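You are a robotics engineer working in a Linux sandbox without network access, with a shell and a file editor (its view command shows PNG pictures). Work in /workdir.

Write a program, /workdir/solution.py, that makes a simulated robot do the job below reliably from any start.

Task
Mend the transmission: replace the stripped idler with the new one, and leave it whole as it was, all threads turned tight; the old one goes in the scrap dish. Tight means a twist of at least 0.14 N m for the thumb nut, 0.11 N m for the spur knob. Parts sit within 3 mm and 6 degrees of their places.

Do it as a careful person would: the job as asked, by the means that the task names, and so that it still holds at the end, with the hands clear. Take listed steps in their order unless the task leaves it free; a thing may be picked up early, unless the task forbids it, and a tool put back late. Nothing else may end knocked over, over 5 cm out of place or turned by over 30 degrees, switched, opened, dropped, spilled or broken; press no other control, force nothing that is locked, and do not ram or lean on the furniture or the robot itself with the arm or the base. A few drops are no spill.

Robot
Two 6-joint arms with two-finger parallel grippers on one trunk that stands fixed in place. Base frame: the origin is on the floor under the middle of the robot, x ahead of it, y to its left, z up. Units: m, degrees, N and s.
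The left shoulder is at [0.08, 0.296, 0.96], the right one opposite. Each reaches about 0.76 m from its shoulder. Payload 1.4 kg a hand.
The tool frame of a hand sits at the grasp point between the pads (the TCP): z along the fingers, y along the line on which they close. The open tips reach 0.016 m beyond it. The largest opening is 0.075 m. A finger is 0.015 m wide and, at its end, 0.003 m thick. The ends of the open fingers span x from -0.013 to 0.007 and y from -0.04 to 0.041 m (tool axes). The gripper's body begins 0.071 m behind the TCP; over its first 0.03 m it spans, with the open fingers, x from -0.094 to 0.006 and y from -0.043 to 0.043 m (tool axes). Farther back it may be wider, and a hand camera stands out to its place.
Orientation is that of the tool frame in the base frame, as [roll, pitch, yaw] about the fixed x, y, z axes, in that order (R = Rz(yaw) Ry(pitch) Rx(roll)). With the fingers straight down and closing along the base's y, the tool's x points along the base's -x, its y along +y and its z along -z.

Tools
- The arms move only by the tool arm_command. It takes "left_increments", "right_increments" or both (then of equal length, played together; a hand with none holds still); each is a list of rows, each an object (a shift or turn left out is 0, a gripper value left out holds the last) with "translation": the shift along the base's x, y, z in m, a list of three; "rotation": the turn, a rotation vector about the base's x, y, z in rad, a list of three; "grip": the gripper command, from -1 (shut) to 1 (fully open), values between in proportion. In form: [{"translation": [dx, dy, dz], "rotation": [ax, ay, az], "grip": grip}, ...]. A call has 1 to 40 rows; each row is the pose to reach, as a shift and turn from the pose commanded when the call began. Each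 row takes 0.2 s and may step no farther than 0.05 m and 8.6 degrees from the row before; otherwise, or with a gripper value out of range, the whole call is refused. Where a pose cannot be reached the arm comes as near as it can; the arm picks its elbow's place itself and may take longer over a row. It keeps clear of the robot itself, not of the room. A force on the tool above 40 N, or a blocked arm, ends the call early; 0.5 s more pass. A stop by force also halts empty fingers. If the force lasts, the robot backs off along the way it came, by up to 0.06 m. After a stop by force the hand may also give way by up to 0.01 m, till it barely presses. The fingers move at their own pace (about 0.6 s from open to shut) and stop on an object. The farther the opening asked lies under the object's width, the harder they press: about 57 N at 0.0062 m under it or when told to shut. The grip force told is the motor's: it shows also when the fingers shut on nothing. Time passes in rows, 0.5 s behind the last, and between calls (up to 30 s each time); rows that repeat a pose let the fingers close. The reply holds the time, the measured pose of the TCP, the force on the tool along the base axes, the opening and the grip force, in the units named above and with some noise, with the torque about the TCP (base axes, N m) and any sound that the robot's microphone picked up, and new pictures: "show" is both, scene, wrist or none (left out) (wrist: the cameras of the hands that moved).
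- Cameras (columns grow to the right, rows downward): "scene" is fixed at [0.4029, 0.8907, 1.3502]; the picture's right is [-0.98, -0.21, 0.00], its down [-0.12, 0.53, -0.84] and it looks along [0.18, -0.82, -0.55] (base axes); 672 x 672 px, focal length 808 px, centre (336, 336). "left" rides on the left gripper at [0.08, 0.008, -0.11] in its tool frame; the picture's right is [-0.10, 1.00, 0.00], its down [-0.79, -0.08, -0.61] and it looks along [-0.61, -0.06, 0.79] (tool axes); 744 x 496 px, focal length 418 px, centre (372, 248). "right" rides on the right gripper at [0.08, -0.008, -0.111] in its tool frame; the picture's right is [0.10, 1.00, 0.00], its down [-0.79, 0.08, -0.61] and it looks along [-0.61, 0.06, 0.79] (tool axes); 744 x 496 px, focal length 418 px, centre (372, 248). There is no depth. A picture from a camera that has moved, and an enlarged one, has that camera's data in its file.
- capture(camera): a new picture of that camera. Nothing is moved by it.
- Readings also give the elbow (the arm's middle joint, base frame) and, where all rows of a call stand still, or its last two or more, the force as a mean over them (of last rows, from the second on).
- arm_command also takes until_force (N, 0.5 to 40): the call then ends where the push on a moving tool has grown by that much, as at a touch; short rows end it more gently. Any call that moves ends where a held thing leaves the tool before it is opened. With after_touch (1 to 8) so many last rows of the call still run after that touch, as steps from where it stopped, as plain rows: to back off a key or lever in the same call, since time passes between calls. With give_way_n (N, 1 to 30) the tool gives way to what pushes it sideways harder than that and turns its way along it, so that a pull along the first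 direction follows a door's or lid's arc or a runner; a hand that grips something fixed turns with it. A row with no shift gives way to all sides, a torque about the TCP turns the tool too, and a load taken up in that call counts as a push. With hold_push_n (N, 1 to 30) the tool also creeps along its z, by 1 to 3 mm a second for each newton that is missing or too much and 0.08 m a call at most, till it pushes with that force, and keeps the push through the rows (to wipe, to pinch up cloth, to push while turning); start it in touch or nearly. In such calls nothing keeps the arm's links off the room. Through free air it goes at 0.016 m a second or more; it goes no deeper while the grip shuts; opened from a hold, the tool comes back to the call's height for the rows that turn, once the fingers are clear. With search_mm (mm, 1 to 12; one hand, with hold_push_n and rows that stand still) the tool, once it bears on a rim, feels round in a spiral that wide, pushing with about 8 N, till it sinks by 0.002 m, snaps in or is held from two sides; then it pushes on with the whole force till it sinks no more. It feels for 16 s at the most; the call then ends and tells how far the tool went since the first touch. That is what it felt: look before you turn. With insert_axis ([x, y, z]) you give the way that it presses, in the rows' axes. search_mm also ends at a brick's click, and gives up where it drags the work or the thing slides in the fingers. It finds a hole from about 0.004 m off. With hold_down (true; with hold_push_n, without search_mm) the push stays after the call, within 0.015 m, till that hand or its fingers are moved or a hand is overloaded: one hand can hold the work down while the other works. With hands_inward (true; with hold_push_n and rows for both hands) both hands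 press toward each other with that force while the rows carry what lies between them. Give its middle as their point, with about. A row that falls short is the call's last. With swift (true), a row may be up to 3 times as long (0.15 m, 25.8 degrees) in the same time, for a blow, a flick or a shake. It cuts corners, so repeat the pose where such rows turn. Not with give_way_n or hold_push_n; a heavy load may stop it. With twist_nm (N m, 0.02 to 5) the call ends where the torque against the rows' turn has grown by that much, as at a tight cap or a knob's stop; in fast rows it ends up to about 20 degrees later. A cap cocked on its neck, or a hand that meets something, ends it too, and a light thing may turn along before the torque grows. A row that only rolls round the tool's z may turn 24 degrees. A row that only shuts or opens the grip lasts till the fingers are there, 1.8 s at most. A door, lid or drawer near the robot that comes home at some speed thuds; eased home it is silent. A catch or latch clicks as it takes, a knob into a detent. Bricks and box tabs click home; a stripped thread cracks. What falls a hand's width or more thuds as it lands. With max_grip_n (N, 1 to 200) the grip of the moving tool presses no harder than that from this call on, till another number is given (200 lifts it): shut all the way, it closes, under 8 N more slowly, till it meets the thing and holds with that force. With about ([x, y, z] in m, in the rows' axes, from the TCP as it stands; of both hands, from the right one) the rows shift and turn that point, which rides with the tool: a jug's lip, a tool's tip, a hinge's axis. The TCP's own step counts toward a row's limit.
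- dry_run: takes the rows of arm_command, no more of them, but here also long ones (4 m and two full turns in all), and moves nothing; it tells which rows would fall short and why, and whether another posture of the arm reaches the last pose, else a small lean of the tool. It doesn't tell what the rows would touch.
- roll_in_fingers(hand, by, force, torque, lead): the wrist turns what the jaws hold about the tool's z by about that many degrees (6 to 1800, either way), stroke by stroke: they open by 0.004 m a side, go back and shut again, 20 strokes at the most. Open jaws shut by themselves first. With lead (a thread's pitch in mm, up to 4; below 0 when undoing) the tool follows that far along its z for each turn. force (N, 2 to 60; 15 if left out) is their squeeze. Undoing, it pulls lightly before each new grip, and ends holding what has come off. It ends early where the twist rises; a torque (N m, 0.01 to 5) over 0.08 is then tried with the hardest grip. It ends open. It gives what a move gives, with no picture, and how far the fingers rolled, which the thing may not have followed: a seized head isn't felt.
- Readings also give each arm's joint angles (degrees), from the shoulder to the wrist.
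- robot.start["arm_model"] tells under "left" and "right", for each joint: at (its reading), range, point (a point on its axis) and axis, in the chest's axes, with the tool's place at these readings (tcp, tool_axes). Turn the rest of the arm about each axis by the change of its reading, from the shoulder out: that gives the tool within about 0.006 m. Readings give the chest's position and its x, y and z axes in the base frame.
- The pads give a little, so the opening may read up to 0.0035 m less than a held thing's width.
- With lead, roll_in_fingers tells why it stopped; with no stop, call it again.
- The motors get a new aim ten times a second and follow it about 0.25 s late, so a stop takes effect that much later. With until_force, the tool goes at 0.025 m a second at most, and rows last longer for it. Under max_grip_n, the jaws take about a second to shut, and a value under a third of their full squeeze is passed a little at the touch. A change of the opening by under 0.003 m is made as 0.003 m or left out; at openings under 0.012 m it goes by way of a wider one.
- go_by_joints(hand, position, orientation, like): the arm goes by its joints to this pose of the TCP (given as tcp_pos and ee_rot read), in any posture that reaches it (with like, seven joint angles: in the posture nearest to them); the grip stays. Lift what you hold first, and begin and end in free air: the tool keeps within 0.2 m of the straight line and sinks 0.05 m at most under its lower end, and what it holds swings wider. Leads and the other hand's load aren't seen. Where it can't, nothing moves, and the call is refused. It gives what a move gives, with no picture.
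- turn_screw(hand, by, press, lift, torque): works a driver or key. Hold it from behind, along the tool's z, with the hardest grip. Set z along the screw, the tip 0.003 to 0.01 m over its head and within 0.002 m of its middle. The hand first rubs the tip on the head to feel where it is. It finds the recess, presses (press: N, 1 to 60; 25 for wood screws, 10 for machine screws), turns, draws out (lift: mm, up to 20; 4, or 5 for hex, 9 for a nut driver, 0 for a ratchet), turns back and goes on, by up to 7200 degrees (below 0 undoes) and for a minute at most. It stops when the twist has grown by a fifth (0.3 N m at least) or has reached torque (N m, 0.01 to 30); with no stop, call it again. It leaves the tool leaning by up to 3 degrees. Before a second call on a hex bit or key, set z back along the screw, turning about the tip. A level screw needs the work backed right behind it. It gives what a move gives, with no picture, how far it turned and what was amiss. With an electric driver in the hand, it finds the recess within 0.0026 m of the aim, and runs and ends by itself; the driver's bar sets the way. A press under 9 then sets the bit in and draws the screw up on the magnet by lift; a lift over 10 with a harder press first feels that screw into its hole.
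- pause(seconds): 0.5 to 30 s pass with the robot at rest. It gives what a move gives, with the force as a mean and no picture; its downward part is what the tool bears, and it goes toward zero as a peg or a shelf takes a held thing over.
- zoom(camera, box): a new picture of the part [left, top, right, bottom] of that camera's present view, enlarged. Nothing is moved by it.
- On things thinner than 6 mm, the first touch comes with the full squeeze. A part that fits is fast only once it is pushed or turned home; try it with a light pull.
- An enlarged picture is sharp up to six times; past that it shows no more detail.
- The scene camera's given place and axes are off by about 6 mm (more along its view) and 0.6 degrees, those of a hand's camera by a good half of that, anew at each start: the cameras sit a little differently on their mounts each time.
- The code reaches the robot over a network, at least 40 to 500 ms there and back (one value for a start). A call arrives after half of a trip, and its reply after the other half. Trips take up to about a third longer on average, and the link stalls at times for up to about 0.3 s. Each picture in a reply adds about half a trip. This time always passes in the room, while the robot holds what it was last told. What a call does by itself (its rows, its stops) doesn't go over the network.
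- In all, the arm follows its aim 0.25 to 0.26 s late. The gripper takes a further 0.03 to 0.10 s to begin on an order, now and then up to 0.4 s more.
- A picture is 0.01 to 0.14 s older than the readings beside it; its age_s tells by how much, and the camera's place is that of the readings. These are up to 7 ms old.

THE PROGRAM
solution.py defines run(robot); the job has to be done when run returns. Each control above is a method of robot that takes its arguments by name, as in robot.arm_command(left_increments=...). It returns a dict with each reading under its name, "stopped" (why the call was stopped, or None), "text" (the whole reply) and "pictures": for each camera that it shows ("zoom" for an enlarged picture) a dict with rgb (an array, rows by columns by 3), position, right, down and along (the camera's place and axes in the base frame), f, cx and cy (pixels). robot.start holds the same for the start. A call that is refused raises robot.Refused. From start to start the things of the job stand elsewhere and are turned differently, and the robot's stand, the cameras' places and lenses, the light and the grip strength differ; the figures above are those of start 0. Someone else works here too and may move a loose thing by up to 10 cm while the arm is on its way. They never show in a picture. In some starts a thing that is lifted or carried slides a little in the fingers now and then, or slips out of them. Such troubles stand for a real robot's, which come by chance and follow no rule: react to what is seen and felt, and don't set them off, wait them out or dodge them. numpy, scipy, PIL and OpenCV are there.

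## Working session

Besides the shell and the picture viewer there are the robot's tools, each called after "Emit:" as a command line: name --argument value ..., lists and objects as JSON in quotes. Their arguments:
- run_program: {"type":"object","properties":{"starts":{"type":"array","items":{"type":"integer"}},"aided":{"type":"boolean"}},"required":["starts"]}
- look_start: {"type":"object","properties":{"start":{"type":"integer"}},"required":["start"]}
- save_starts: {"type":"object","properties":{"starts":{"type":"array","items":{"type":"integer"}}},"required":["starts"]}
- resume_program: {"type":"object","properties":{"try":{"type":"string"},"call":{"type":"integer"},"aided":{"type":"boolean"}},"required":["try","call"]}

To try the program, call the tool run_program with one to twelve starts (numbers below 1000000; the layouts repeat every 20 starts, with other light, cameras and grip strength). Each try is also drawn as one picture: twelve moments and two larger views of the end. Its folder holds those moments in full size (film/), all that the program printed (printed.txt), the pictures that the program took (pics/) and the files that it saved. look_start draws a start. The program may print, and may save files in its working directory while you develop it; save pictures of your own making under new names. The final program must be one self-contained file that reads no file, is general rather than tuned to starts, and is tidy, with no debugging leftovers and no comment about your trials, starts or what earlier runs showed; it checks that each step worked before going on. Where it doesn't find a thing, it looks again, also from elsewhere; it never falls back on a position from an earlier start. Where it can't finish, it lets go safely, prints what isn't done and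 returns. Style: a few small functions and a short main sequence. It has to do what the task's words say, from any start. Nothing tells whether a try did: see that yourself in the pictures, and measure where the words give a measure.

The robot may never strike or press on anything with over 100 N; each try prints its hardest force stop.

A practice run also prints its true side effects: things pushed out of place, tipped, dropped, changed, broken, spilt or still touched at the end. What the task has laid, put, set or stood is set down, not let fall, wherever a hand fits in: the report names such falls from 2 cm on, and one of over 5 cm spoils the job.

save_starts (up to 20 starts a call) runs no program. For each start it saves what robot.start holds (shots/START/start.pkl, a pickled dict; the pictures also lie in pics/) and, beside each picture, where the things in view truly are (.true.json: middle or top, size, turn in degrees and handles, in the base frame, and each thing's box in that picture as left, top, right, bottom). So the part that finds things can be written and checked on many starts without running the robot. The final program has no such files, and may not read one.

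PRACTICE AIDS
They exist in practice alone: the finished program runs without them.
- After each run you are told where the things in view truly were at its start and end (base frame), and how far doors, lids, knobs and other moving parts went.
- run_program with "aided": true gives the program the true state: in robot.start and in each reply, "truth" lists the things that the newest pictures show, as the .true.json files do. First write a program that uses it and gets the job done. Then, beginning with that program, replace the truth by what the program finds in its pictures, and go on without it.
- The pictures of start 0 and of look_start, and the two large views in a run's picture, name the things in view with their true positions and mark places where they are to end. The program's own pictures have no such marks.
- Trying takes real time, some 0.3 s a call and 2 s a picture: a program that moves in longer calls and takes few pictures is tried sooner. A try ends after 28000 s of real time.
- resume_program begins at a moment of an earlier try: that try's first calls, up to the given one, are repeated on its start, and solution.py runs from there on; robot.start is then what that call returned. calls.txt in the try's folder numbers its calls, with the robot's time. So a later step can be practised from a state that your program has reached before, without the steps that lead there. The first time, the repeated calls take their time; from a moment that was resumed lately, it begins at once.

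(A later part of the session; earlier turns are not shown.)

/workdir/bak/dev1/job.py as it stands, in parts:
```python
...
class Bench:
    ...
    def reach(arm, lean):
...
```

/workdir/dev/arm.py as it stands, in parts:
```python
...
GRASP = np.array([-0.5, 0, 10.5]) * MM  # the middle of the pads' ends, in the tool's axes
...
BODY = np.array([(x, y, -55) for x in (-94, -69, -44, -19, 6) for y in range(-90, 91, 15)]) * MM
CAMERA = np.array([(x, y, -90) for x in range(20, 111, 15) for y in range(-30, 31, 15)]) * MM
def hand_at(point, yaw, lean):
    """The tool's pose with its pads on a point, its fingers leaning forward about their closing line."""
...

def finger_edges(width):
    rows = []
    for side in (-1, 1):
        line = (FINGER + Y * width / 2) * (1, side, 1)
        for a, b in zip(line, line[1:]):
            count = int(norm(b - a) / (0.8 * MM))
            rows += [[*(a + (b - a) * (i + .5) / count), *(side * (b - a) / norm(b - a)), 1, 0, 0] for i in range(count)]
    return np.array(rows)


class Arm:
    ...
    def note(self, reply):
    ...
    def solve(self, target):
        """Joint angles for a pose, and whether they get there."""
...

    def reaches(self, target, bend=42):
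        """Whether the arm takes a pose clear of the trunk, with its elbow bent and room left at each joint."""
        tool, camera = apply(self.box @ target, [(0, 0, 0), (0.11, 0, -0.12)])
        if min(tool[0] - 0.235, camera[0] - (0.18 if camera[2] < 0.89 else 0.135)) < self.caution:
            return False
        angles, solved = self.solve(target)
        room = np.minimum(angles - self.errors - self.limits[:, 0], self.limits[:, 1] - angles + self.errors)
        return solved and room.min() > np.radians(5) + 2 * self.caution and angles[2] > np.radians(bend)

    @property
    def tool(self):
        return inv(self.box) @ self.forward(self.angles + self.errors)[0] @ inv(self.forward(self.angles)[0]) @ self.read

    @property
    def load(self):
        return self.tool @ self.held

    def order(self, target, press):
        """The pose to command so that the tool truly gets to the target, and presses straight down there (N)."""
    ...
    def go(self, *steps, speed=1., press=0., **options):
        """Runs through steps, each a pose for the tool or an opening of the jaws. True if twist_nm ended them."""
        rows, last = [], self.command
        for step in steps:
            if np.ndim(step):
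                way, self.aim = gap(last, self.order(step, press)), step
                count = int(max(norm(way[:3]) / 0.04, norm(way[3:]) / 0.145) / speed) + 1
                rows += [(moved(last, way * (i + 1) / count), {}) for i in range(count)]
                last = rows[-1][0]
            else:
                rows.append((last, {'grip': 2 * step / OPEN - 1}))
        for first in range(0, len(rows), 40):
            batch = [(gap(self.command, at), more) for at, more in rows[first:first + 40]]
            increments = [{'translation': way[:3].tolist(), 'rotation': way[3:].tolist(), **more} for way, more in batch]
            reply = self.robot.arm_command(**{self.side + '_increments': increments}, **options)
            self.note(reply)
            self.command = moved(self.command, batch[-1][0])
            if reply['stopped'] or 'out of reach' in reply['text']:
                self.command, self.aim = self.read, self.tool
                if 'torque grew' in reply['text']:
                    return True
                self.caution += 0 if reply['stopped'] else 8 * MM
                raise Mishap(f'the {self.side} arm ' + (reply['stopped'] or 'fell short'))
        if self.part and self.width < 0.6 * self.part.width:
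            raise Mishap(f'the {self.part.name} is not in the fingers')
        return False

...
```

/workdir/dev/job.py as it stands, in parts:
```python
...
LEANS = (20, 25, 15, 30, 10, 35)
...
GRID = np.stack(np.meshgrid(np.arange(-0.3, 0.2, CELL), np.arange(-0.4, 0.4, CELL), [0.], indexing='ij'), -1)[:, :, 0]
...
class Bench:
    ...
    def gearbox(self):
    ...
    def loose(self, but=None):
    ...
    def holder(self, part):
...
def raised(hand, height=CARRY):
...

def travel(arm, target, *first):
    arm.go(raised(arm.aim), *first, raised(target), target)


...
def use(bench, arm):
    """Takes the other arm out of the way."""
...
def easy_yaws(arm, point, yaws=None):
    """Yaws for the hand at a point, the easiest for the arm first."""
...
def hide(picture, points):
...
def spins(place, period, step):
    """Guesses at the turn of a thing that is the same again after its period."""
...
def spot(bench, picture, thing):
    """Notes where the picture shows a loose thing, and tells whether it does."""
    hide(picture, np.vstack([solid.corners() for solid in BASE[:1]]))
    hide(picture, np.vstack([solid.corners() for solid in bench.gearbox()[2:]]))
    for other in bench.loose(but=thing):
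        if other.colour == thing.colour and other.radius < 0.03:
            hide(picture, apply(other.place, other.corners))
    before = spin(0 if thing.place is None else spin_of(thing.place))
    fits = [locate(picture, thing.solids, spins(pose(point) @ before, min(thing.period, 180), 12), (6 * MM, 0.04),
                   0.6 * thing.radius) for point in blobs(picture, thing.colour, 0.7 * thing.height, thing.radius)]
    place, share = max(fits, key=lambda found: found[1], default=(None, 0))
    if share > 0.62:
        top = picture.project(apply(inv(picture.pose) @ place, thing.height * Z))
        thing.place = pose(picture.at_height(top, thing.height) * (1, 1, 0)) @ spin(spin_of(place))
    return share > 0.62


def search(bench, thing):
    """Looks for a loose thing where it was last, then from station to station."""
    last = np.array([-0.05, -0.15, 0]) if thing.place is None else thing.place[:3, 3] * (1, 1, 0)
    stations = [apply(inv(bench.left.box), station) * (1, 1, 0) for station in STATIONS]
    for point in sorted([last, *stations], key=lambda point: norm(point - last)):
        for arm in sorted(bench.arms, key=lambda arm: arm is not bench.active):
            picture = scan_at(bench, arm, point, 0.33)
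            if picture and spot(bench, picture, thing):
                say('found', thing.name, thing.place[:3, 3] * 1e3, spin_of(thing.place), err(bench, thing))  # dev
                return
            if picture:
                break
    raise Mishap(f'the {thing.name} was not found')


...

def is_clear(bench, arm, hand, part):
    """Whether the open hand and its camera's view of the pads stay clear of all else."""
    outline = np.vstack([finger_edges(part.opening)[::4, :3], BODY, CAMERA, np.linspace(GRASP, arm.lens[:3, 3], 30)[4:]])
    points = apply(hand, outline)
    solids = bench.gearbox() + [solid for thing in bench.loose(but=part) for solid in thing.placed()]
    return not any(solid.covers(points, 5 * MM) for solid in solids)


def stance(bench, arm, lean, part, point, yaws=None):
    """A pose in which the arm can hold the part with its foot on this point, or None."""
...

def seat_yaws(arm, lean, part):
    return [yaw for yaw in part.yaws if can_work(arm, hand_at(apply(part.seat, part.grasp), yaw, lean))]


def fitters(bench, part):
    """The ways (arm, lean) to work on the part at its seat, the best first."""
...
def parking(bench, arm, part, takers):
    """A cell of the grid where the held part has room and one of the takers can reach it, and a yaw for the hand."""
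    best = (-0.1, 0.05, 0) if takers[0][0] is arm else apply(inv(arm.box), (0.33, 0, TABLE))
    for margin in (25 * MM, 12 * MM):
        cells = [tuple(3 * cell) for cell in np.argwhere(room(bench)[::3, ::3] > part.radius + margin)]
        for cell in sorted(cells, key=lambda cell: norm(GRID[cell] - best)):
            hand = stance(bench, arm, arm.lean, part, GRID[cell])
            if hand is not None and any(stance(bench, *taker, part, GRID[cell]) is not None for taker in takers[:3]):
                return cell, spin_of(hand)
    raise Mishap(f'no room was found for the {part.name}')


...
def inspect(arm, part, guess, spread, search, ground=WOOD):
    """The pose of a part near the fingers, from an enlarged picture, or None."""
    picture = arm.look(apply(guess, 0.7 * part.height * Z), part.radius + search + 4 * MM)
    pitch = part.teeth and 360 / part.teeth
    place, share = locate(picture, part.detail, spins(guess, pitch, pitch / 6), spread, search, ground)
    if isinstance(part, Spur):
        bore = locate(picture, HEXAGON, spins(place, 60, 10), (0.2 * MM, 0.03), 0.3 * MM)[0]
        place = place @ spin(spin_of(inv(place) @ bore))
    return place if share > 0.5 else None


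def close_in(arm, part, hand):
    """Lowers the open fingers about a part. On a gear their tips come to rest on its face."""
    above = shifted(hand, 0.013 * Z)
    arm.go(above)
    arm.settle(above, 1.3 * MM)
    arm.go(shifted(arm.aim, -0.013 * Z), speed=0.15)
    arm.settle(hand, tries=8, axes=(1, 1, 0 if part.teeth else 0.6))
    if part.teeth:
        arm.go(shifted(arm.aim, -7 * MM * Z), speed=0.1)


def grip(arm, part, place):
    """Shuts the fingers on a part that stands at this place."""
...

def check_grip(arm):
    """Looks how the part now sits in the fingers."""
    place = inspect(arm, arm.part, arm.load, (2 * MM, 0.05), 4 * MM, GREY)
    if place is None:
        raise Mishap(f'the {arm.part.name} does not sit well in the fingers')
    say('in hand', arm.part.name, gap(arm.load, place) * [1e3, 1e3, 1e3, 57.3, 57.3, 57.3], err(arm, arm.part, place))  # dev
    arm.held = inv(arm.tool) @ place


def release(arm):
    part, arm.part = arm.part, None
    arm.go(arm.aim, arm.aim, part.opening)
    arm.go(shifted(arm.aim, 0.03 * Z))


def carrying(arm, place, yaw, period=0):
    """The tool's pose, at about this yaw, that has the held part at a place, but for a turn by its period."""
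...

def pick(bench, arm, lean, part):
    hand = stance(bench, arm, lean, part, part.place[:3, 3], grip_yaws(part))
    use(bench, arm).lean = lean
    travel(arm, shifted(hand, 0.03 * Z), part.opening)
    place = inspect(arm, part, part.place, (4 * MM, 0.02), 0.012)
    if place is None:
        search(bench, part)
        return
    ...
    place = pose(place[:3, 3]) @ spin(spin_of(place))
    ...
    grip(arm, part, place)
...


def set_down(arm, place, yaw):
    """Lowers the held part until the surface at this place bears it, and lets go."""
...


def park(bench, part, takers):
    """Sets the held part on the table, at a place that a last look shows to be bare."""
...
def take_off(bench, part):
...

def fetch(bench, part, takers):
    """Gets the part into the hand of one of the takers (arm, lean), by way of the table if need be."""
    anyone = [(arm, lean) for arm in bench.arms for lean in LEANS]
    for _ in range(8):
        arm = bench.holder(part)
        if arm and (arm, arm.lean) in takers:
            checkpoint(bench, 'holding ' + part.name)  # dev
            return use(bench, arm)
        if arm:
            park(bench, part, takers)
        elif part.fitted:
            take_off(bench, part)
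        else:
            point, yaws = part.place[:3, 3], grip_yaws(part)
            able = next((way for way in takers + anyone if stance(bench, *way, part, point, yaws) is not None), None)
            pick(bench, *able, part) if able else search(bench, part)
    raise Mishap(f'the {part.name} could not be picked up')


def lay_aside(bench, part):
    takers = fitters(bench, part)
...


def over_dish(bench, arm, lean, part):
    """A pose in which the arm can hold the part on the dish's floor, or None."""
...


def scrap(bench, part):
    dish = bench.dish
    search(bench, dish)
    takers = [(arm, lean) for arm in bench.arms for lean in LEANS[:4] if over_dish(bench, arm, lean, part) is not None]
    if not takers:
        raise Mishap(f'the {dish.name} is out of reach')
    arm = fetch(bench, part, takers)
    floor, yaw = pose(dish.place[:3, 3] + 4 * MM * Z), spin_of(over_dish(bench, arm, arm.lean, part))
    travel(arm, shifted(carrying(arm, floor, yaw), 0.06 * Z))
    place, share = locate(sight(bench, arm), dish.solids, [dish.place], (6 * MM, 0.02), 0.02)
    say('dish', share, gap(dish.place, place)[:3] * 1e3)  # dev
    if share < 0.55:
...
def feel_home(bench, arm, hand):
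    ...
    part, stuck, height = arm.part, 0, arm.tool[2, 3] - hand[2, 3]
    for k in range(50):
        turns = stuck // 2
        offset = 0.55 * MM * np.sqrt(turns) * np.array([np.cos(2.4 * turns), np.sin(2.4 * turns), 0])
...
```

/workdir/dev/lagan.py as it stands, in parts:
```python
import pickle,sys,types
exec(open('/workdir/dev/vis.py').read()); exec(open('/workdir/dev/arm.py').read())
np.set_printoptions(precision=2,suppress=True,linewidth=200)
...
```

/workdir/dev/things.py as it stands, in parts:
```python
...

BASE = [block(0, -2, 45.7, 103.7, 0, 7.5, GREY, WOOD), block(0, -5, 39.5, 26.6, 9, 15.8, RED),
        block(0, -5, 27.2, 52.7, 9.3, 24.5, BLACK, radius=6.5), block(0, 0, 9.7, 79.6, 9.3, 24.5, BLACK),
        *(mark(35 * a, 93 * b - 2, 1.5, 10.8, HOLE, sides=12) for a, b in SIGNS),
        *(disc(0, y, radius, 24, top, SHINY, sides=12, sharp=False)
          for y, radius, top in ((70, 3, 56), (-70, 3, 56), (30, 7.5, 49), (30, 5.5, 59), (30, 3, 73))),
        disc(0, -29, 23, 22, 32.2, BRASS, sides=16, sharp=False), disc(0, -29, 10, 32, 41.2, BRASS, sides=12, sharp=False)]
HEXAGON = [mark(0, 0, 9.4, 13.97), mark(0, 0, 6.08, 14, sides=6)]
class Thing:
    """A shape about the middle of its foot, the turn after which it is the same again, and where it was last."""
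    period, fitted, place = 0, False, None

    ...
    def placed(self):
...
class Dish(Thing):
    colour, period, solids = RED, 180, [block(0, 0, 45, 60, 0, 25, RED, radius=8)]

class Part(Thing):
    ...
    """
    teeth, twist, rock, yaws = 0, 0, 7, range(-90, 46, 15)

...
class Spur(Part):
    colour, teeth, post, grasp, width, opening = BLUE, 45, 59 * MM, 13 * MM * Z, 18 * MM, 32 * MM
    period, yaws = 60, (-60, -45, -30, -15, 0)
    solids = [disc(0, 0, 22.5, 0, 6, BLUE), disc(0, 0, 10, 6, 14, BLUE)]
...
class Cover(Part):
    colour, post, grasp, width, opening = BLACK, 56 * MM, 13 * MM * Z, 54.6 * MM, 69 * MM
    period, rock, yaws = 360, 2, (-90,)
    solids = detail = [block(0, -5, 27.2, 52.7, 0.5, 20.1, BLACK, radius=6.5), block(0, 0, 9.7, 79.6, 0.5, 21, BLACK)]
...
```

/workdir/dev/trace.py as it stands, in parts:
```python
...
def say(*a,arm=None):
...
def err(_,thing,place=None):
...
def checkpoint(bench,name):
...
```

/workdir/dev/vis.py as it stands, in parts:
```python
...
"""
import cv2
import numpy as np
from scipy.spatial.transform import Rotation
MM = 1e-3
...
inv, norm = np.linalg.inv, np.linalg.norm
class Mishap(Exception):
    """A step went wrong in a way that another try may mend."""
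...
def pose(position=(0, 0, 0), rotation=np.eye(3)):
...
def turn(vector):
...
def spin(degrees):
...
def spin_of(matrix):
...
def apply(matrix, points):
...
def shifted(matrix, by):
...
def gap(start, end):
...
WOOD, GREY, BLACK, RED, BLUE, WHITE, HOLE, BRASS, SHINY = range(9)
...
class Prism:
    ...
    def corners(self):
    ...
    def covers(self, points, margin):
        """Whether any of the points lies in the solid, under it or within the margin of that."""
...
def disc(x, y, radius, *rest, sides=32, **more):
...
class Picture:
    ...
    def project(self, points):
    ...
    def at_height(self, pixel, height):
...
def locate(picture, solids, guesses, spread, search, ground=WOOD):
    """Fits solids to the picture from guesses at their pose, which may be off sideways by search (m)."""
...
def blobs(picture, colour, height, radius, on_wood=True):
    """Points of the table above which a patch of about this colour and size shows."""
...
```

```bash
cd /workdir && cp -r dev bak/dev2 && python3 - <<'E'
def sub(f,old,new):
    s=open(f).read(); assert s.count(old)==1,(f,old,s.count(old)); open(f,'w').write(s.replace(old,new))
def between(f,a,b,new):
    s=open(f).read(); i=s.index(a); j=s.index(b,i); open(f,'w').write(s[:i]+new+s[j:])
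A,J,T='dev/arm.py','dev/job.py','dev/things.py'
between(A,"    def reaches(self","    @property\n    def tool",'''    def reaches(self, target, bend=42):
        """Whether the arm takes a pose well clear of the trunk, with its elbow bent and room left at each joint."""
        points = apply(self.box @ target, [(0, 0, 0), (0.11, 0, -0.12), (-0.094, 0.06, -0.07), (-0.094, -0.06, -0.07)])
        if (points[:, 0] - [0.235, *np.where(points[1:, 2] < 0.89, 0.175, 0.135)]).min() < self.caution:
            return False
        angles, solved = self.solve(target)
        room = np.minimum(angles - self.errors - self.limits[:, 0], self.limits[:, 1] - angles + self.errors)
        return solved and room.min() > np.radians(5) + 2 * self.caution and angles[2] > np.radians(bend)

    def could_run(self, *targets):
        """Whether the robot tells that the arm would get through these poses."""
        if not all(self.solve(target)[1] for target in targets):
            return False
        rows = [increment(self.command, self.order(target, 0)) for target in targets]
        return 'fall short' not in self.robot.dry_run(**{self.side + '_increments': rows})['text']

''')
sub(A,'''def finger_edges(width):''','''def increment(start, end):
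    way = gap(start, end)
    return {'translation': way[:3].tolist(), 'rotation': way[3:].tolist()}


def finger_edges(width):''')
between(A,"            batch = [(gap(self.command","            if reply['stopped']",'''            batch = rows[first:first + 40]
            increments = [{**increment(self.command, at), **more} for at, more in batch]
            reply = self.robot.arm_command(**{self.side + '_increments': increments}, **options)
            self.note(reply)
            self.command = batch[-1][0]
''')
sub(T,'''    period, yaws = 60, (-60, -45, -30, -15, 0)''','''    period, yaws = 60, (-60,)''')
sub(T,"13 * MM * Z, 18 * MM, 32 * MM","13 * MM * Z, 17.3 * MM, 32 * MM")
sub(T,'''        *(disc(0, y, radius, 24, top, SHINY, sides=12, sharp=False)
          for y, radius, top in ((70, 3, 56), (-70, 3, 56), (30, 7.5, 49), (30, 5.5, 59), (30, 3, 73))),
''','''        *(disc(0, y, 3, 24, 56, SHINY, sides=12, sharp=False) for y in (70, -70)), *SHAFT,
''')
sub(T,"BASE = [",'''SHAFT = [disc(0, 30, radius, 24, top, SHINY, sides=12, sharp=False) for radius, top in ((7.5, 49), (5.5, 59), (3, 73))]
BASE = [''')
sub(J,'''def travel(arm''','''def can_just_work(arm, hand):
    sides = (shifted(hand, np.array([side, 0, -1]) * (5 * MM + arm.caution)) for side in (-1, 1))
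    return arm.could_run(raised(arm.aim), raised(hand), *sides)


def travel(arm''')
between(J,"    before = spin(0 if thing.place","def search(",'''    turns = [spin(angle) for angle in (range(-90, 90, 12) if thing.oblong else [0])]
    before = spin(0 if thing.place is None else spin_of(thing.place))
    fits = [locate(picture, thing.solids, [pose(point) @ before @ more for more in turns], (6 * MM, 0.04),
                   0.6 * thing.radius) for point in blobs(picture, thing.colour, 0.7 * thing.height, thing.radius)]
    place, share = max(fits, key=lambda found: found[1], default=(None, 0))
    if share > 0.6:
        top = picture.project(apply(inv(picture.pose) @ place, thing.height * Z))
        thing.place = pose(picture.at_height(top, thing.height) * (1, 1, 0)) @ spin(spin_of(place))
    return share > 0.6


''')
sub(T,"    period, fitted, place = 0, False, None","    oblong, fitted, place = False, False, None")
sub(T,"colour, period, solids = RED, 180,","colour, oblong, solids = RED, True,")
sub(T,"    teeth, twist, rock, yaws = 0, 0, 7,","    teeth, period, twist, rock, yaws = 0, 0, 0, 7,")
sub(T,"    period, rock, yaws = 360, 2, (-90,)","    oblong, period, rock, yaws = True, 360, 2, (-90,)")
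between(J,"def is_clear(","def seat_yaws(",'''def is_clear(bench, arm, hand, part, but):
    """Whether the open hand and its camera's view of the pads stay clear of all but the part and one more thing."""
    outline = np.vstack([finger_edges(part.opening)[::4, :3], BODY, CAMERA, np.linspace(GRASP, arm.lens[:3, 3], 30)[4:]])
    points = apply(hand, outline)
    solids = bench.gearbox() + [solid for thing in bench.loose(but=part) if thing is not but for solid in thing.placed()]
    return not any(solid.covers(points, 5 * MM) for solid in solids)


def stances(bench, ways, part, point, yaws=None, test=can_work, but=None):
    """Yields for each way (arm, lean) that has one a pose in which it holds the part with its foot on the point."""
    for arm, lean in ways:
        for yaw in yaws or easy_yaws(arm, point)[:11]:
            hand = hand_at(point + part.grasp, yaw, lean)
            if is_clear(bench, arm, hand, part, but) and test(arm, hand):
                yield arm, lean, hand
                break


def best_stances(bench, takers, *where, **more):
    """Easy stances, those of the takers first; failing these, one at the edge of an arm's reach."""
    easy = [(arm, lean) for lean in (*LEANS, 40) for arm in bench.arms if (arm, lean) not in takers]
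    edge = [(arm, lean) for lean in (0, 40, 10, 30) for arm in bench.arms]
    return (list(stances(bench, takers + easy, *where, **more))
            or list(islice(stances(bench, edge, *where, test=can_just_work, **more), 1)))


def grip_yaws(part):
    """The yaws from which a part with flats can be gripped, first the one that keeps its turn. Else None."""
    if part.period < 60:
        return None
    steps = sorted(range(-120, 121, part.period) if part.period < 360 else [0], key=abs)
    return [(spin_of(part.place) + part.yaws[0] + step + 180) % 360 - 180 for step in steps]


''')
between(J,"            hand = stance(bench, arm, arm.lean, part, GRID[cell])","    raise Mishap(f'no room",'''            for *_, hand in stances(bench, [(arm, arm.lean)], part, GRID[cell]):
                if any(stances(bench, takers[:3], part, GRID[cell])):
                    return cell, spin_of(hand)
''')
sub('dev/vis.py',"import cv2\n","from itertools import islice\n\nimport cv2\n")
between(J,"    pitch = part.teeth and","def close_in(",'''    if isinstance(part, Idler) and part.fitted:
        for solid in SHAFT:
            hide(picture, solid.corners())
    pitch = part.teeth and 360 / part.teeth
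    place, share = locate(picture, part.detail, spins(guess, pitch, pitch / 6), spread, search, ground)
    if isinstance(part, Spur):
        bore = locate(picture, HEXAGON, spins(place, 60, 10), (0.2 * MM, 0.03), 0.3 * MM)[0]
        place = place @ spin(spin_of(inv(place) @ bore))
    return place if share > (0.4 if part.colour == BRASS else 0.5) else None


''')
between(J,"def check_grip(","def release(",'''def check_grip(arm):
    """Looks how the part now sits in the fingers, and tells whether it was made out."""
    place = inspect(arm, arm.part, arm.load, (2 * MM, 0.05), 6 * MM, GREY)
    if place is not None:
        say('in hand', arm.part.name, gap(arm.load, place) * [1e3, 1e3, 1e3, 57.3, 57.3, 57.3], err(arm, arm.part, place))  # dev
        arm.held = inv(arm.tool) @ place
    else: say('MISHAP? not made out in hand', arm.part.name)  # dev
    return place is not None


''')
between(J,"def pick(","def set_down(",'''def pick(bench, part, takers):
    """Picks a part off the table. If it is no longer where it was, it is only looked for."""
    choices = best_stances(bench, takers, part, part.place[:3, 3], grip_yaws(part))
    if not choices:
        return search(bench, part)
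    arm, arm.lean, hand = choices[0]
    say('pick', part.name, arm.side, arm.lean, spin_of(hand))  # dev
    travel(use(bench, arm), shifted(hand, 0.03 * Z), part.opening)
    place = inspect(arm, part, part.place, (4 * MM, 0.02), 0.012)
    if place is None:
        return search(bench, part)
    say('seen', part.name, gap(part.place, place) * [1e3, 1e3, 1e3, 57.3, 57.3, 57.3], err(arm, part, place))  # dev
    yaw = spin_of(hand) + (spin_of(inv(part.place) @ place) if grip_yaws(part) else 0)
    place = pose(place[:3, 3]) @ spin(spin_of(place))
    close_in(arm, part, hand_at(apply(place, part.grasp), yaw, arm.lean))
    grip(arm, part, place)
    arm.go(shifted(arm.aim, 0.03 * Z))


''')
between(J,"def fetch(","def lay_aside(",'''def fetch(bench, part, takers):
    """Gets the part into the hand of one of the takers (arm, lean), by way of the table if need be."""
    for _ in range(8):
        arm = bench.holder(part)
        if arm and (arm, arm.lean) in takers:
            checkpoint(bench, 'holding ' + part.name)  # dev
            return use(bench, arm)
        if arm:
            park(bench, part, takers)
        elif part.fitted:
            take_off(bench, part)
        else:
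            pick(bench, part, takers)
    raise Mishap(f'the {part.name} could not be picked up')


''')
between(J,"def over_dish(","    place, share = locate(sight",'''def scrap(bench, part):
    dish = bench.dish
    search(bench, dish)
    floor = pose(dish.place[:3, 3] + 4 * MM * Z)
    hands = {(arm, lean): hand for arm, lean, hand in best_stances(bench, [], part, floor[:3, 3], but=dish)}
    if not hands:
        raise Mishap(f'the {dish.name} is out of reach')
    arm = fetch(bench, part, list(hands))
    yaw = spin_of(hands[arm, arm.lean])
    travel(arm, shifted(carrying(arm, floor, yaw), 0.06 * Z))
''')
sub(J,'''    check_grip(arm)
    if isinstance(part, Idler):''','''    if not check_grip(arm):
        park(bench, part, fitters(bench, part))
        raise Mishap(f'the {part.name} did not sit well in the fingers')
    if isinstance(part, Idler):''')
sub(J,"    for k in range(50):\n","    for k in range(36):\n")
E
grep -n "def parking" -A14 dev/job.py; python3 mk.py main0.py
```

```text
246:def parking(bench, arm, part, takers):
247-    """A cell of the grid where the held part has room and one of the takers can reach it, and a yaw for the hand."""
248-    best = (-0.1, 0.05, 0) if takers[0][0] is arm else apply(inv(arm.box), (0.33, 0, TABLE))
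249-    for margin in (25 * MM, 12 * MM):
250-        cells = [tuple(3 * cell) for cell in np.argwhere(room(bench)[::3, ::3] > part.radius + margin)]
251-        for cell in sorted(cells, key=lambda cell: norm(GRID[cell] - best)):
252-            for *_, hand in stances(bench, [(arm, arm.lean)], part, GRID[cell]):
253-                if any(stances(bench, takers[:3], part, GRID[cell])):
254-                    return cell, spin_of(hand)
255-    raise Mishap(f'no room was found for the {part.name}')
256-
257-
258-# ---------------------------------------------------------------- picking up and setting down
259-
260-SHUT = 0.
```

```bash
cd /workdir && python3 mk.py main0.py && grep -n "stance\b\|stance(\|over_dish\|\.period" dev/job.py | cut -c1-170 && sed -n '/^def scrap/,/^# ---/p' dev/job.py
```

```text
69:def viewpoint(arm, point, distance):
74:            hand = shifted(hand, point - apply(hand @ arm.lens, distance * SIGHT_LINE / norm(SIGHT_LINE)))
108:def scan_at(bench, arm, point, distance, rough=False):
110:    view = viewpoint(arm, np.array(point), distance)
147:    for distance in (0.5, 0.42, 0.34, 0.26):
148:        scan_at(bench, right, (0, -0.04, 0), distance, rough=True)
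219:    if part.period < 60:
221:    steps = sorted(range(-120, 121, part.period) if part.period < 360 else [0], key=abs)
266:    if isinstance(part, Idler) and part.fitted:
271:    if isinstance(part, Spur):
535:        return carrying(arm, shifted(home, (0, aside, height - home[2, 3])), yaws[len(yaws) // 2], part.period)
541:    if isinstance(part, Idler):  # on its way down it has to pass the shaft
def scrap(bench, part):
    dish = bench.dish
    search(bench, dish)
    floor = pose(dish.place[:3, 3] + 4 * MM * Z)
    hands = {(arm, lean): hand for arm, lean, hand in best_stances(bench, [], part, floor[:3, 3], but=dish)}
    if not hands:
        raise Mishap(f'the {dish.name} is out of reach')
    arm = fetch(bench, part, list(hands))
    yaw = spin_of(hands[arm, arm.lean])
    travel(arm, shifted(carrying(arm, floor, yaw), 0.06 * Z))
    place, share = locate(sight(bench, arm), dish.solids, [dish.place], (6 * MM, 0.02), 0.02)
    say('dish', share, gap(dish.place, place)[:3] * 1e3)  # dev
    if share < 0.55:
        raise Mishap(f'the {dish.name} is no longer where it was')
    set_down(arm, shifted(floor, gap(dish.place, place)[:3] * (1, 1, 0)), yaw)
    if inspect(arm, part, part.place, (4 * MM, 0.02), 0.012, RED) is None:
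        raise Mishap(f'the {part.name} does not show in the {dish.name}')


# ---------------------------------------------------------------- putting on
```

Emit:
run_program --starts '[31,34,36,37,38,39,40,41,42,43,47,52]' --aided true

```text
start 31: the program ran to its end; ended at 1722 s after 949 calls; force stops 0; side effects: none; picture: runs/028_start31/film.png
truly, at the start (base frame, m): idler middle [0.611, -0.005, 0.749], turned -132.0 degrees; transmission cover middle [0.56, 0.152, 0.775], turned -90.0 degrees; spur gear middle [0.56, 0.182, 0.796], turned -90.0 degrees; thumb nut middle [0.56, 0.222, 0.793], turned -90.0 degrees; thumb nut middle [0.56, 0.082, 0.793], turned -90.0 degrees; spur knob middle [0.56, 0.182, 0.81], turned -90.0 degrees; gear scrap top [0.501, -0.125, 0.744], turned -103.0 degrees; scrap dish middle [0.501, -0.125, 0.752], turned -103.0 degrees
truly, at the end (base frame, m): transmission cover middle [0.561, 0.151, 0.775], turned -90.0 degrees; spur gear middle [0.56, 0.182, 0.796], turned -89.0 degrees; thumb nut middle [0.56, 0.222, 0.793], turned -39.0 degrees; thumb nut middle [0.56, 0.082, 0.793], turned -111.0 degrees; spur knob middle [0.56, 0.182, 0.81], turned -28.0 degrees; stripped idler middle [0.507, -0.126, 0.753], turned -48.0 degrees; gear scrap top [0.502, -0.125, 0.744], turned -103.0 degrees; scrap dish middle [0.502, -0.125, 0.752], turned -103.0 degrees

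start 34: the program ran to its end; ended at 1593 s after 824 calls; force stops 0; side effects: none; picture: runs/028_start34/film.png
truly, at the start (base frame, m): idler middle [0.485, -0.082, 0.749], turned -120.0 degrees; transmission cover middle [0.51, 0.202, 0.775], turned -90.0 degrees; spur gear middle [0.51, 0.232, 0.796], turned -90.0 degrees; thumb nut middle [0.51, 0.272, 0.793], turned -90.0 degrees; thumb nut middle [0.51, 0.132, 0.793], turned -90.0 degrees; spur knob middle [0.51, 0.232, 0.81], turned -90.0 degrees; gear scrap top [0.647, -0.078, 0.744], turned -55.0 degrees; scrap dish middle [0.647, -0.078, 0.752], turned -55.0 degrees
truly, at the end (base frame, m): transmission cover middle [0.511, 0.202, 0.775], turned -90.0 degrees; spur gear middle [0.51, 0.232, 0.796], turned -89.0 degrees; thumb nut middle [0.51, 0.272, 0.793], turned -37.0 degrees; thumb nut middle [0.51, 0.132, 0.793], turned -39.0 degrees; spur knob middle [0.51, 0.232, 0.81], turned -11.0 degrees; stripped idler middle [0.654, -0.078, 0.753], turned -48.0 degrees; gear scrap top [0.647, -0.078, 0.744], turned -55.0 degrees

start 36: the program ran to its end; ended at 1771 s after 765 calls; force stops 0; side effects: none; picture: runs/028_start36/film.png
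truly, at the start (base frame, m): idler middle [0.637, 0.087, 0.749], turned -51.0 degrees; transmission cover middle [0.51, 0.202, 0.775], turned -90.0 degrees; spur gear middle [0.51, 0.232, 0.796], turned -90.0 degrees; thumb nut middle [0.51, 0.272, 0.793], turned -90.0 degrees; thumb nut middle [0.51, 0.132, 0.793], turned -90.0 degrees; spur knob middle [0.51, 0.232, 0.81], turned -90.0 degrees; gear scrap top [0.422, -0.015, 0.744], turned -148.0 degrees; scrap dish middle [0.422, -0.015, 0.752], turned -148.0 degrees
truly, at the end (base frame, m): transmission cover middle [0.511, 0.201, 0.775], turned -90.0 degrees; spur gear middle [0.51, 0.232, 0.796], turned -88.0 degrees; thumb nut middle [0.51, 0.272, 0.793], turned -43.0 degrees; thumb nut middle [0.51, 0.132, 0.793], turned -34.0 degrees; spur knob middle [0.51, 0.232, 0.81], turned -13.0 degrees; stripped idler middle [0.426, -0.018, 0.753], turned -34.0 degrees; gear scrap top [0.422, -0.015, 0.744], turned -148.0 degrees

start 37: the program ran to its end; ended at 1507 s after 726 calls; force stops 0; side effects: none; picture: runs/028_start37/film.png
truly, at the start (base frame, m): idler middle [0.475, -0.024, 0.749], turned 135.0 degrees; transmission cover middle [0.41, 0.152, 0.775], turned -90.0 degrees; spur gear middle [0.41, 0.182, 0.796], turned -90.0 degrees; thumb nut middle [0.41, 0.222, 0.793], turned -90.0 degrees; thumb nut middle [0.41, 0.082, 0.793], turned -90.0 degrees; spur knob middle [0.41, 0.182, 0.81], turned -90.0 degrees; gear scrap top [0.33, -0.097, 0.744], turned -86.0 degrees; scrap dish middle [0.33, -0.097, 0.752], turned -86.0 degrees; leaflet middle [0.705, 0.117, 0.873], turned -101.0 degrees
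truly, at the end (base frame, m): transmission cover middle [0.409, 0.152, 0.775], turned -90.0 degrees; spur gear middle [0.41, 0.182, 0.796], turned -88.0 degrees; thumb nut middle [0.41, 0.222, 0.793], turned -45.0 degrees; thumb nut middle [0.41, 0.082, 0.793], turned 180.0 degrees; spur knob middle [0.41, 0.182, 0.81], turned -152.0 degrees; stripped idler middle [0.333, -0.107, 0.753], turned -48.0 degrees; gear scrap top [0.33, -0.097, 0.744], turned -86.0 degrees; scrap dish middle [0.33, -0.097, 0.752], turned -86.0 degrees

start 38: the program ran to its end; ended at 1608 s after 775 calls; force stops 0; side effects: none; picture: runs/028_start38/film.png
truly, at the start (base frame, m): idler middle [0.467, -0.032, 0.749], turned -162.0 degrees; transmission cover middle [0.46, 0.202, 0.775], turned -90.0 degrees; spur gear middle [0.46, 0.232, 0.796], turned -90.0 degrees; thumb nut middle [0.46, 0.272, 0.793], turned -90.0 degrees; thumb nut middle [0.46, 0.132, 0.793], turned -90.0 degrees; spur knob middle [0.46, 0.232, 0.81], turned -90.0 degrees; gear scrap top [0.306, 0.076, 0.744], turned 54.0 degrees; scrap dish middle [0.306, 0.076, 0.752], turned 54.0 degrees
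truly, at the end (base frame, m): transmission cover middle [0.46, 0.202, 0.775], turned -90.0 degrees; spur gear middle [0.459, 0.232, 0.796], turned -88.0 degrees; thumb nut middle [0.46, 0.272, 0.793], turned -36.0 degrees; thumb nut middle [0.46, 0.132, 0.793], turned -161.0 degrees; spur knob middle [0.46, 0.232, 0.81], turned -20.0 degrees; scrap dish middle [0.307, 0.075, 0.752], turned 54.0 degrees

start 39: the program ran to its end; ended at 1598 s after 721 calls; force stops 0; side effects: none; picture: runs/028_start39/film.png
truly, at the start (base frame, m): idler middle [0.495, 0.158, 0.749], turned -149.0 degrees; transmission cover middle [0.36, 0.152, 0.775], turned -90.0 degrees; spur gear middle [0.36, 0.182, 0.796], turned -90.0 degrees; thumb nut middle [0.36, 0.222, 0.793], turned -90.0 degrees; thumb nut middle [0.36, 0.082, 0.793], turned -90.0 degrees; spur knob middle [0.36, 0.182, 0.81], turned -90.0 degrees; gear scrap top [0.337, -0.056, 0.744], turned 111.0 degrees; scrap dish middle [0.337, -0.056, 0.752], turned 111.0 degrees; leaflet middle [0.642, 0.23, 0.873], turned -94.0 degrees
truly, at the end (base frame, m): transmission cover middle [0.36, 0.153, 0.775], turned -90.0 degrees; spur gear middle [0.36, 0.182, 0.796], turned -89.0 degrees; thumb nut middle [0.36, 0.222, 0.793], turned -35.0 degrees; thumb nut middle [0.36, 0.082, 0.793], turned 177.0 degrees; spur knob middle [0.36, 0.182, 0.81], turned -13.0 degrees; stripped idler middle [0.345, -0.059, 0.753], turned -33.0 degrees; gear scrap top [0.338, -0.056, 0.744], turned 111.0 degrees; leaflet middle [0.642, 0.23, 0.873], turned -94.0 degrees

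start 40: the program ran to its end; ended at 904 s after 357 calls; force stops 0; side effects: none; picture: runs/028_start40/film.png
truly, at the start (base frame, m): idler middle [0.559, 0.036, 0.749], turned 127.0 degrees; transmission cover middle [0.56, 0.202, 0.775], turned -90.0 degrees; spur gear middle [0.56, 0.232, 0.796], turned -90.0 degrees; thumb nut middle [0.56, 0.272, 0.793], turned -90.0 degrees; thumb nut middle [0.56, 0.132, 0.793], turned -90.0 degrees; spur knob middle [0.56, 0.232, 0.81], turned -90.0 degrees; gear scrap top [0.528, -0.086, 0.744], turned -138.0 degrees; scrap dish middle [0.528, -0.086, 0.752], turned -138.0 degrees
truly, at the end (base frame, m): top gear middle [0.56, 0.232, 0.78], turned -90.0 degrees; idler middle [0.559, 0.036, 0.749], turned 127.0 degrees; transmission cover middle [0.561, 0.203, 0.775], turned -90.0 degrees; spur gear middle [0.458, 0.194, 0.747], turned -45.0 degrees; thumb nut middle [0.44, 0.297, 0.747], turned -17.0 degrees; thumb nut middle [0.532, 0.128, 0.755], turned 173.0 degrees; spur knob middle [0.458, 0.253, 0.747], turned -15.0 degrees; gear scrap top [0.528, -0.086, 0.744], turned -138.0 degrees; scrap dish middle [0.528, -0.086, 0.752], turned -138.0 degrees; leaflet middle [0.771, 0.297, 0.873], turned -103.0 degrees
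[296] MISHAP the fingers missed the right thumb nut | l t811 pads [  0.8 -72.9  62.6] lag [ 0.8 -2.9  0.1] -0.
[308] MISHAP the fingers missed the right thumb nut | l t828 pads [ -0.2 -69.8  59. ] lag [-0.2 -0.4  0. ] -0.
[355] MISHAP the right thumb nut could not be picked up | l t902 pads [ -99.5 -192.4  140.2] lag [-0.3  1.5 -3
FAILED at step 7

start 41: the program ran to its end; ended at 745 s after 381 calls; force stops 0; side effects: none; picture: runs/028_start41/film.png
truly, at the start (base frame, m): idler middle [0.286, 0.04, 0.749], turned -134.0 degrees; transmission cover middle [0.41, 0.102, 0.775], turned -90.0 degrees; spur gear middle [0.41, 0.132, 0.796], turned -90.0 degrees; thumb nut middle [0.41, 0.172, 0.793], turned -90.0 degrees; thumb nut middle [0.41, 0.032, 0.793], turned -90.0 degrees; spur knob middle [0.41, 0.132, 0.81], turned -90.0 degrees; gear scrap top [0.442, -0.207, 0.744], turned -76.0 degrees; scrap dish middle [0.442, -0.207, 0.752], turned -76.0 degrees
truly, at the end (base frame, m): top gear middle [0.41, 0.132, 0.78], turned -93.0 degrees; idler middle [0.286, 0.04, 0.749], turned -134.0 degrees; transmission cover middle [0.41, 0.102, 0.775], turned -90.0 degrees; spur gear middle [0.305, 0.212, 0.747], turned -45.0 degrees; thumb nut middle [0.259, 0.136, 0.747], turned -61.0 degrees; thumb nut middle [0.307, 0.092, 0.747], turned -33.0 degrees; spur knob middle [0.306, 0.15, 0.747], turned -15.0 degrees; gear scrap top [0.442, -0.207, 0.744], turned -76.0 degrees; scrap dish middle [0.442, -0.207, 0.752], turned -76.0 degrees
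[314] MISHAP the left arm stopped in row 7 (left hand): the held thing left the tool; the commanded pose is no
[346] MISHAP the cover was not found | r t703 pads [  53.2 -418.2  172.6] lag [-0.8 -3.8 -1.5] 0.3 F [-5.6  0.
[379] MISHAP the cover was not found | r t744 pads [  58.4 -415.3  172.9] lag [ 2.4 -1.1 -1.1] 0.3 F [-2.1 -0.
FAILED at step 8

start 42: the program ran to its end; ended at 2076 s after 916 calls; force stops 0; side effects: none; picture: runs/028_start42/film.png
truly, at the start (base frame, m): idler middle [0.333, -0.038, 0.749], turned -23.0 degrees; transmission cover middle [0.51, 0.102, 0.775], turned -90.0 degrees; spur gear middle [0.51, 0.132, 0.796], turned -90.0 degrees; thumb nut middle [0.51, 0.172, 0.793], turned -90.0 degrees; thumb nut middle [0.51, 0.032, 0.793], turned -90.0 degrees; spur knob middle [0.51, 0.132, 0.81], turned -90.0 degrees; gear scrap top [0.524, -0.21, 0.744], turned -91.0 degrees; scrap dish middle [0.524, -0.21, 0.752], turned -91.0 degrees
truly, at the end (base frame, m): transmission cover middle [0.51, 0.102, 0.775], turned -90.0 degrees; spur gear middle [0.509, 0.132, 0.796], turned -89.0 degrees; thumb nut middle [0.51, 0.172, 0.793], turned -42.0 degrees; thumb nut middle [0.51, 0.032, 0.793], turned -68.0 degrees; spur knob middle [0.51, 0.132, 0.81], turned -13.0 degrees; stripped idler middle [0.529, -0.21, 0.753], turned -61.0 degrees; gear scrap top [0.525, -0.21, 0.744], turned -91.0 degrees; scrap dish middle [0.525, -0.21, 0.752], turned -91.0 degrees

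start 43: the program ran to its end; ended at 1891 s after 835 calls; force stops 0; side effects: none; picture: runs/028_start43/film.png
truly, at the start (base frame, m): idler middle [0.337, 0.302, 0.749], turned -113.0 degrees; transmission cover middle [0.51, 0.202, 0.775], turned -90.0 degrees; spur gear middle [0.51, 0.232, 0.796], turned -90.0 degrees; thumb nut middle [0.51, 0.272, 0.793], turned -90.0 degrees; thumb nut middle [0.51, 0.132, 0.793], turned -90.0 degrees; spur knob middle [0.51, 0.232, 0.81], turned -90.0 degrees; gear scrap top [0.498, -0.032, 0.744], turned 52.0 degrees; scrap dish middle [0.498, -0.032, 0.752], turned 52.0 degrees
truly, at the end (base frame, m): transmission cover middle [0.51, 0.201, 0.775], turned -90.0 degrees; spur gear middle [0.51, 0.232, 0.796], turned -88.0 degrees; thumb nut middle [0.51, 0.272, 0.793], turned -38.0 degrees; thumb nut middle [0.51, 0.132, 0.793], turned -41.0 degrees; spur knob middle [0.51, 0.232, 0.81], turned -11.0 degrees; stripped idler middle [0.503, -0.036, 0.753], turned -34.0 degrees; gear scrap top [0.498, -0.032, 0.744], turned 52.0 degrees

start 47: the program ran to its end; ended at 1574 s after 697 calls; force stops 0; side effects: none; picture: runs/028_start47/film.png
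truly, at the start (base frame, m): idler middle [0.324, -0.003, 0.749], turned 34.0 degrees; transmission cover middle [0.36, 0.152, 0.775], turned -90.0 degrees; spur gear middle [0.36, 0.182, 0.796], turned -90.0 degrees; thumb nut middle [0.36, 0.222, 0.793], turned -90.0 degrees; thumb nut middle [0.36, 0.082, 0.793], turned -90.0 degrees; spur knob middle [0.36, 0.182, 0.81], turned -90.0 degrees; gear scrap top [0.462, -0.045, 0.744], turned -99.0 degrees; scrap dish middle [0.462, -0.045, 0.752], turned -99.0 degrees; leaflet middle [0.639, 0.17, 0.873], turned -87.0 degrees
truly, at the end (base frame, m): transmission cover middle [0.361, 0.152, 0.775], turned -90.0 degrees; spur gear middle [0.36, 0.183, 0.796], turned -88.0 degrees; thumb nut middle [0.36, 0.222, 0.793], turned -45.0 degrees; thumb nut middle [0.36, 0.082, 0.793], turned -168.0 degrees; spur knob middle [0.36, 0.182, 0.81], turned -149.0 degrees; stripped idler middle [0.465, -0.048, 0.753], turned -33.0 degrees; gear scrap top [0.462, -0.045, 0.744], turned -99.0 degrees

start 52: the program ran to its end; ended at 713 s after 314 calls; force stops 1, the hardest at 40 N; side effects: trans cover is still touched; picture: runs/028_start52/film.png
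truly, at the start (base frame, m): idler middle [0.247, 0.083, 0.749], turned -60.0 degrees; transmission cover middle [0.41, 0.202, 0.775], turned -90.0 degrees; spur gear middle [0.41, 0.232, 0.796], turned -90.0 degrees; thumb nut middle [0.41, 0.272, 0.793], turned -90.0 degrees; thumb nut middle [0.41, 0.132, 0.793], turned -90.0 degrees; spur knob middle [0.41, 0.232, 0.81], turned -90.0 degrees; gear scrap top [0.389, -0.059, 0.744], turned -88.0 degrees; scrap dish middle [0.389, -0.059, 0.752], turned -88.0 degrees
truly, at the end (base frame, m): top gear middle [0.41, 0.232, 0.78], turned -90.0 degrees; output gear middle [0.41, 0.173, 0.771], turned -90.0 degrees; idler middle [0.247, 0.083, 0.749], turned -60.0 degrees; transmission cover middle [0.3, 0.475, 0.837], turned 45.0 degrees; spur gear middle [0.305, 0.189, 0.747], turned -74.0 degrees; thumb nut middle [0.32, 0.296, 0.747], turned 31.0 degrees; thumb nut middle [0.26, 0.237, 0.747], turned -75.0 degrees; spur knob middle [0.308, 0.251, 0.747], turned -177.0 degrees; stripped idler middle [0.41, 0.209, 0.771], turned -90.0 degrees; gear scrap top [0.389, -0.059, 0.744], turned -88.0 degrees
[82] MISHAP the left arm stopped in row 12 (left hand): the held thing left the tool; the commanded pose is no
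[106] MISHAP the left arm stopped in row 1 (left hand): the force on the tool passed its limit at 40 N (the re
[304] MISHAP no room was found for the cover | l t706 pads [-105.6  274.8   75. ] lag [-0.8 -0.5  1.6] -0.1 F 
[308] MISHAP no room was found for the cover | l t710 pads [-106.9  273.6  102.5] lag [-2.  -1.5 -2.4] -0.1 F 
[312] MISHAP no room was found for the cover | l t713 pads [-106.9  273.6  102.6] lag [-2.  -1.5 -2.3] -0.1 F 
FAILED at step 8
```

```bash
cd /workdir; grep -n -B12 -A12 "MISHAP the fingers" runs/028_start40/log.txt | cut -c1-250 | head -60
```

```text
116-[259] grip right thumb nut | l t691 pads [  1.9 -70.4  60.5] lag [ 2.2 -1.2  1.6] -0.2 F [ 1.6 -0.4  1.2] Tz 0.05 w 18.4 sq 44.8
117-[262] grip right thumb nut | l t702 pads [  1.5 -70.7  61. ] lag [ 1.4 -0.7  1.1] -0.1 F [ 0.8 -1.2  0.4] Tz -0.02 w 18.4 sq 45.1
118-[265] grip right thumb nut | l t713 pads [  1.7 -70.6  60.6] lag [ 1.6 -0.6  0.4] 0.0 F [ 3.3 -1.3  0.3] Tz 0.03 w 18.4 sq 45.1
119-[269] grip right thumb nut | l t726 pads [  1.6 -69.7  61.5] lag [ 1.8 -0.5  1.7] -0.1 F [ 3.9 -0.9  2. ] Tz -0.02 w 18.4 sq 44.7
120-[272] grip right thumb nut | l t737 pads [  1.6 -70.   61.8] lag [ 1.5 -0.   1. ] 0.1 F [-5.7  0.8  0.6] Tz 0.03 w 18.4 sq 44.5
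121-[277] grip right thumb nut | l t750 pads [  0.6 -70.5  61.2] lag [ 1.1 -2.1  1.5] -0.4 F [-11.5   2.1   0.2] Tz 0.09 w 18.4 sq 44.1
122-[280] grip right thumb nut | l t761 pads [  1.7 -71.2  63.5] lag [ 1.6 -1.3  2. ] 0.1 F [ 3.  -0.5  1.4] Tz 0.02 w 18.4 sq 44.3
123-[284] grip right thumb nut | l t774 pads [  1.  -72.   62.9] lag [ 1.3 -2.9  2.4] -0.3 F [-10.7   2.1  -0.5] Tz -0.09 w 18.4 sq 44.8
124-[289] grip right thumb nut | l t787 pads [  1.3 -69.3  61.8] lag [ 1.8 -0.6  0.5] 0.0 F [ 2.2 -0.4  0.6] Tz -0.01 w 18.4 sq 45.0
125-[292] grip right thumb nut | l t798 pads [  1.  -73.4  61.1] lag [ 0.9 -3.4 -1.4] -0.3 F [-11.6   2.6   0.7] Tz -0.03 w 18.4 sq 44.9
126-[294] pull 3.4 | l t804 pads [ -1.3 -66.6  69. ] lag [-1.2  3.3 -7.5] -0.1 F [-0.7 -0.4 -2.2] Tz -0.03 w 18.4 sq 45.2
127-[296] grip right thumb nut | l t811 pads [  0.8 -72.9  62.6] lag [ 0.8 -2.9  0.1] -0.3 F [-11.5   2.4   0. ] Tz -0.05 w 4.0 sq 56.7
128:[296] MISHAP the fingers missed the right thumb nut | l t811 pads [  0.8 -72.9  62.6] lag [ 0.8 -2.9  0.1] -0.3 F [-11.5   2.4   0. ] Tz -0.05 w 4.0 sq 56.7
129-   truth top gear [ 0. 30. 40.] -90.0 0; idler [  -1. -166.    9.] 127.0 0; transmission cover [ 1.  1. 35.] -90.0 0; spur gear [-102.   -8.    7.] -45.0 0; thumb nut [-120.   95.    7.] -17.0 0; thumb nut [-28. -74.  15.] 173.0 180; spur knob [-
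130-[301] take hold right thumb nut 25 [-75, -60, -45, -30, -15, 0, 15, 30, 45]
131-[303] #29 n22 f418 share 0.78 d [1.5 1.6 0.5] [-0.2  0.6 -0.2]
132-   truth thumb nut [-120.   95.    7.] -17.0 0; thumb nut [-28. -74.  15.] 173.0 180;
133-[304] #30 n2 f1977 share 0.15 d [-3.3 -1.5  1.4] [ 0.  0. -0.]
134-[304] height: not seen right thumb nut
135-[308] grip right thumb nut | l t828 pads [ -0.2 -69.8  59. ] lag [-0.2 -0.4  0. ] -0.1 F [-2.8  0.3 -0.6] Tz 0.00 w 5.2 sq 57.1
136:[308] MISHAP the fingers missed the right thumb nut | l t828 pads [ -0.2 -69.8  59. ] lag [-0.2 -0.4  0. ] -0.1 F [-2.8  0.3 -0.6] Tz 0.00 w 5.2 sq 57.1
137-   truth top gear [ 0. 30. 40.] -90.0 0; idler [  -1. -166.    9.] 127.0 0; transmission cover [ 1.  1. 35.] -90.0 0; spur gear [-102.   -8.    7.] -45.0 0; thumb nut [-120.   95.    7.] -17.0 0; thumb nut [-28. -74.  15.] 173.0 180; spur knob [-
138-[313] pick right thumb nut left 25 -15.0
139-[315] #31 n2 f1483 share 0.19 d [-2.4  7.  -5.5] [-0.1  0.2 -0. ]
140-[317] #32 n20 f418 share 1.00 d [0.3 0.1 1.2] [-0.2 -0.1 -0. ]
141-[317] #33 n2 f418 share 0.00 d [ 0. -0.  0.] [0. 0. 0.]
142-[317] #34 n2 f418 share 0.65 d [ 1.   2.5 -1.9] [-0. -0.  0.]
143-[317] found right thumb nut [ -61.8 -253.3    0. ] 0.0 err [ -33.8 -179.3   -7.5] yaw 173.0 tilt 180
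144-[319] #35 n20 f418 share 0.98 d [-0.5 -2.4  2.5] [-0.4 -0.2  0.2]
145-[319] #36 n2 f418 share 0.54 d [-0.8  1.4 -1.4] [ 0.  0. -0.]
146-[321] #37 n20 f418 share 0.99 d [-1.1 -2.2 -0. ] [-0.1 -0.  -0.1]
147-[321] #38 n2 f418 share 0.09 d [ 0.3  0.3 -0.2] [-0.  0. -0.]
148-[321] #39 n2 f418 share 0.54 d [ 0.3  3.9 -1. ] [-0. -0.  0.]
```

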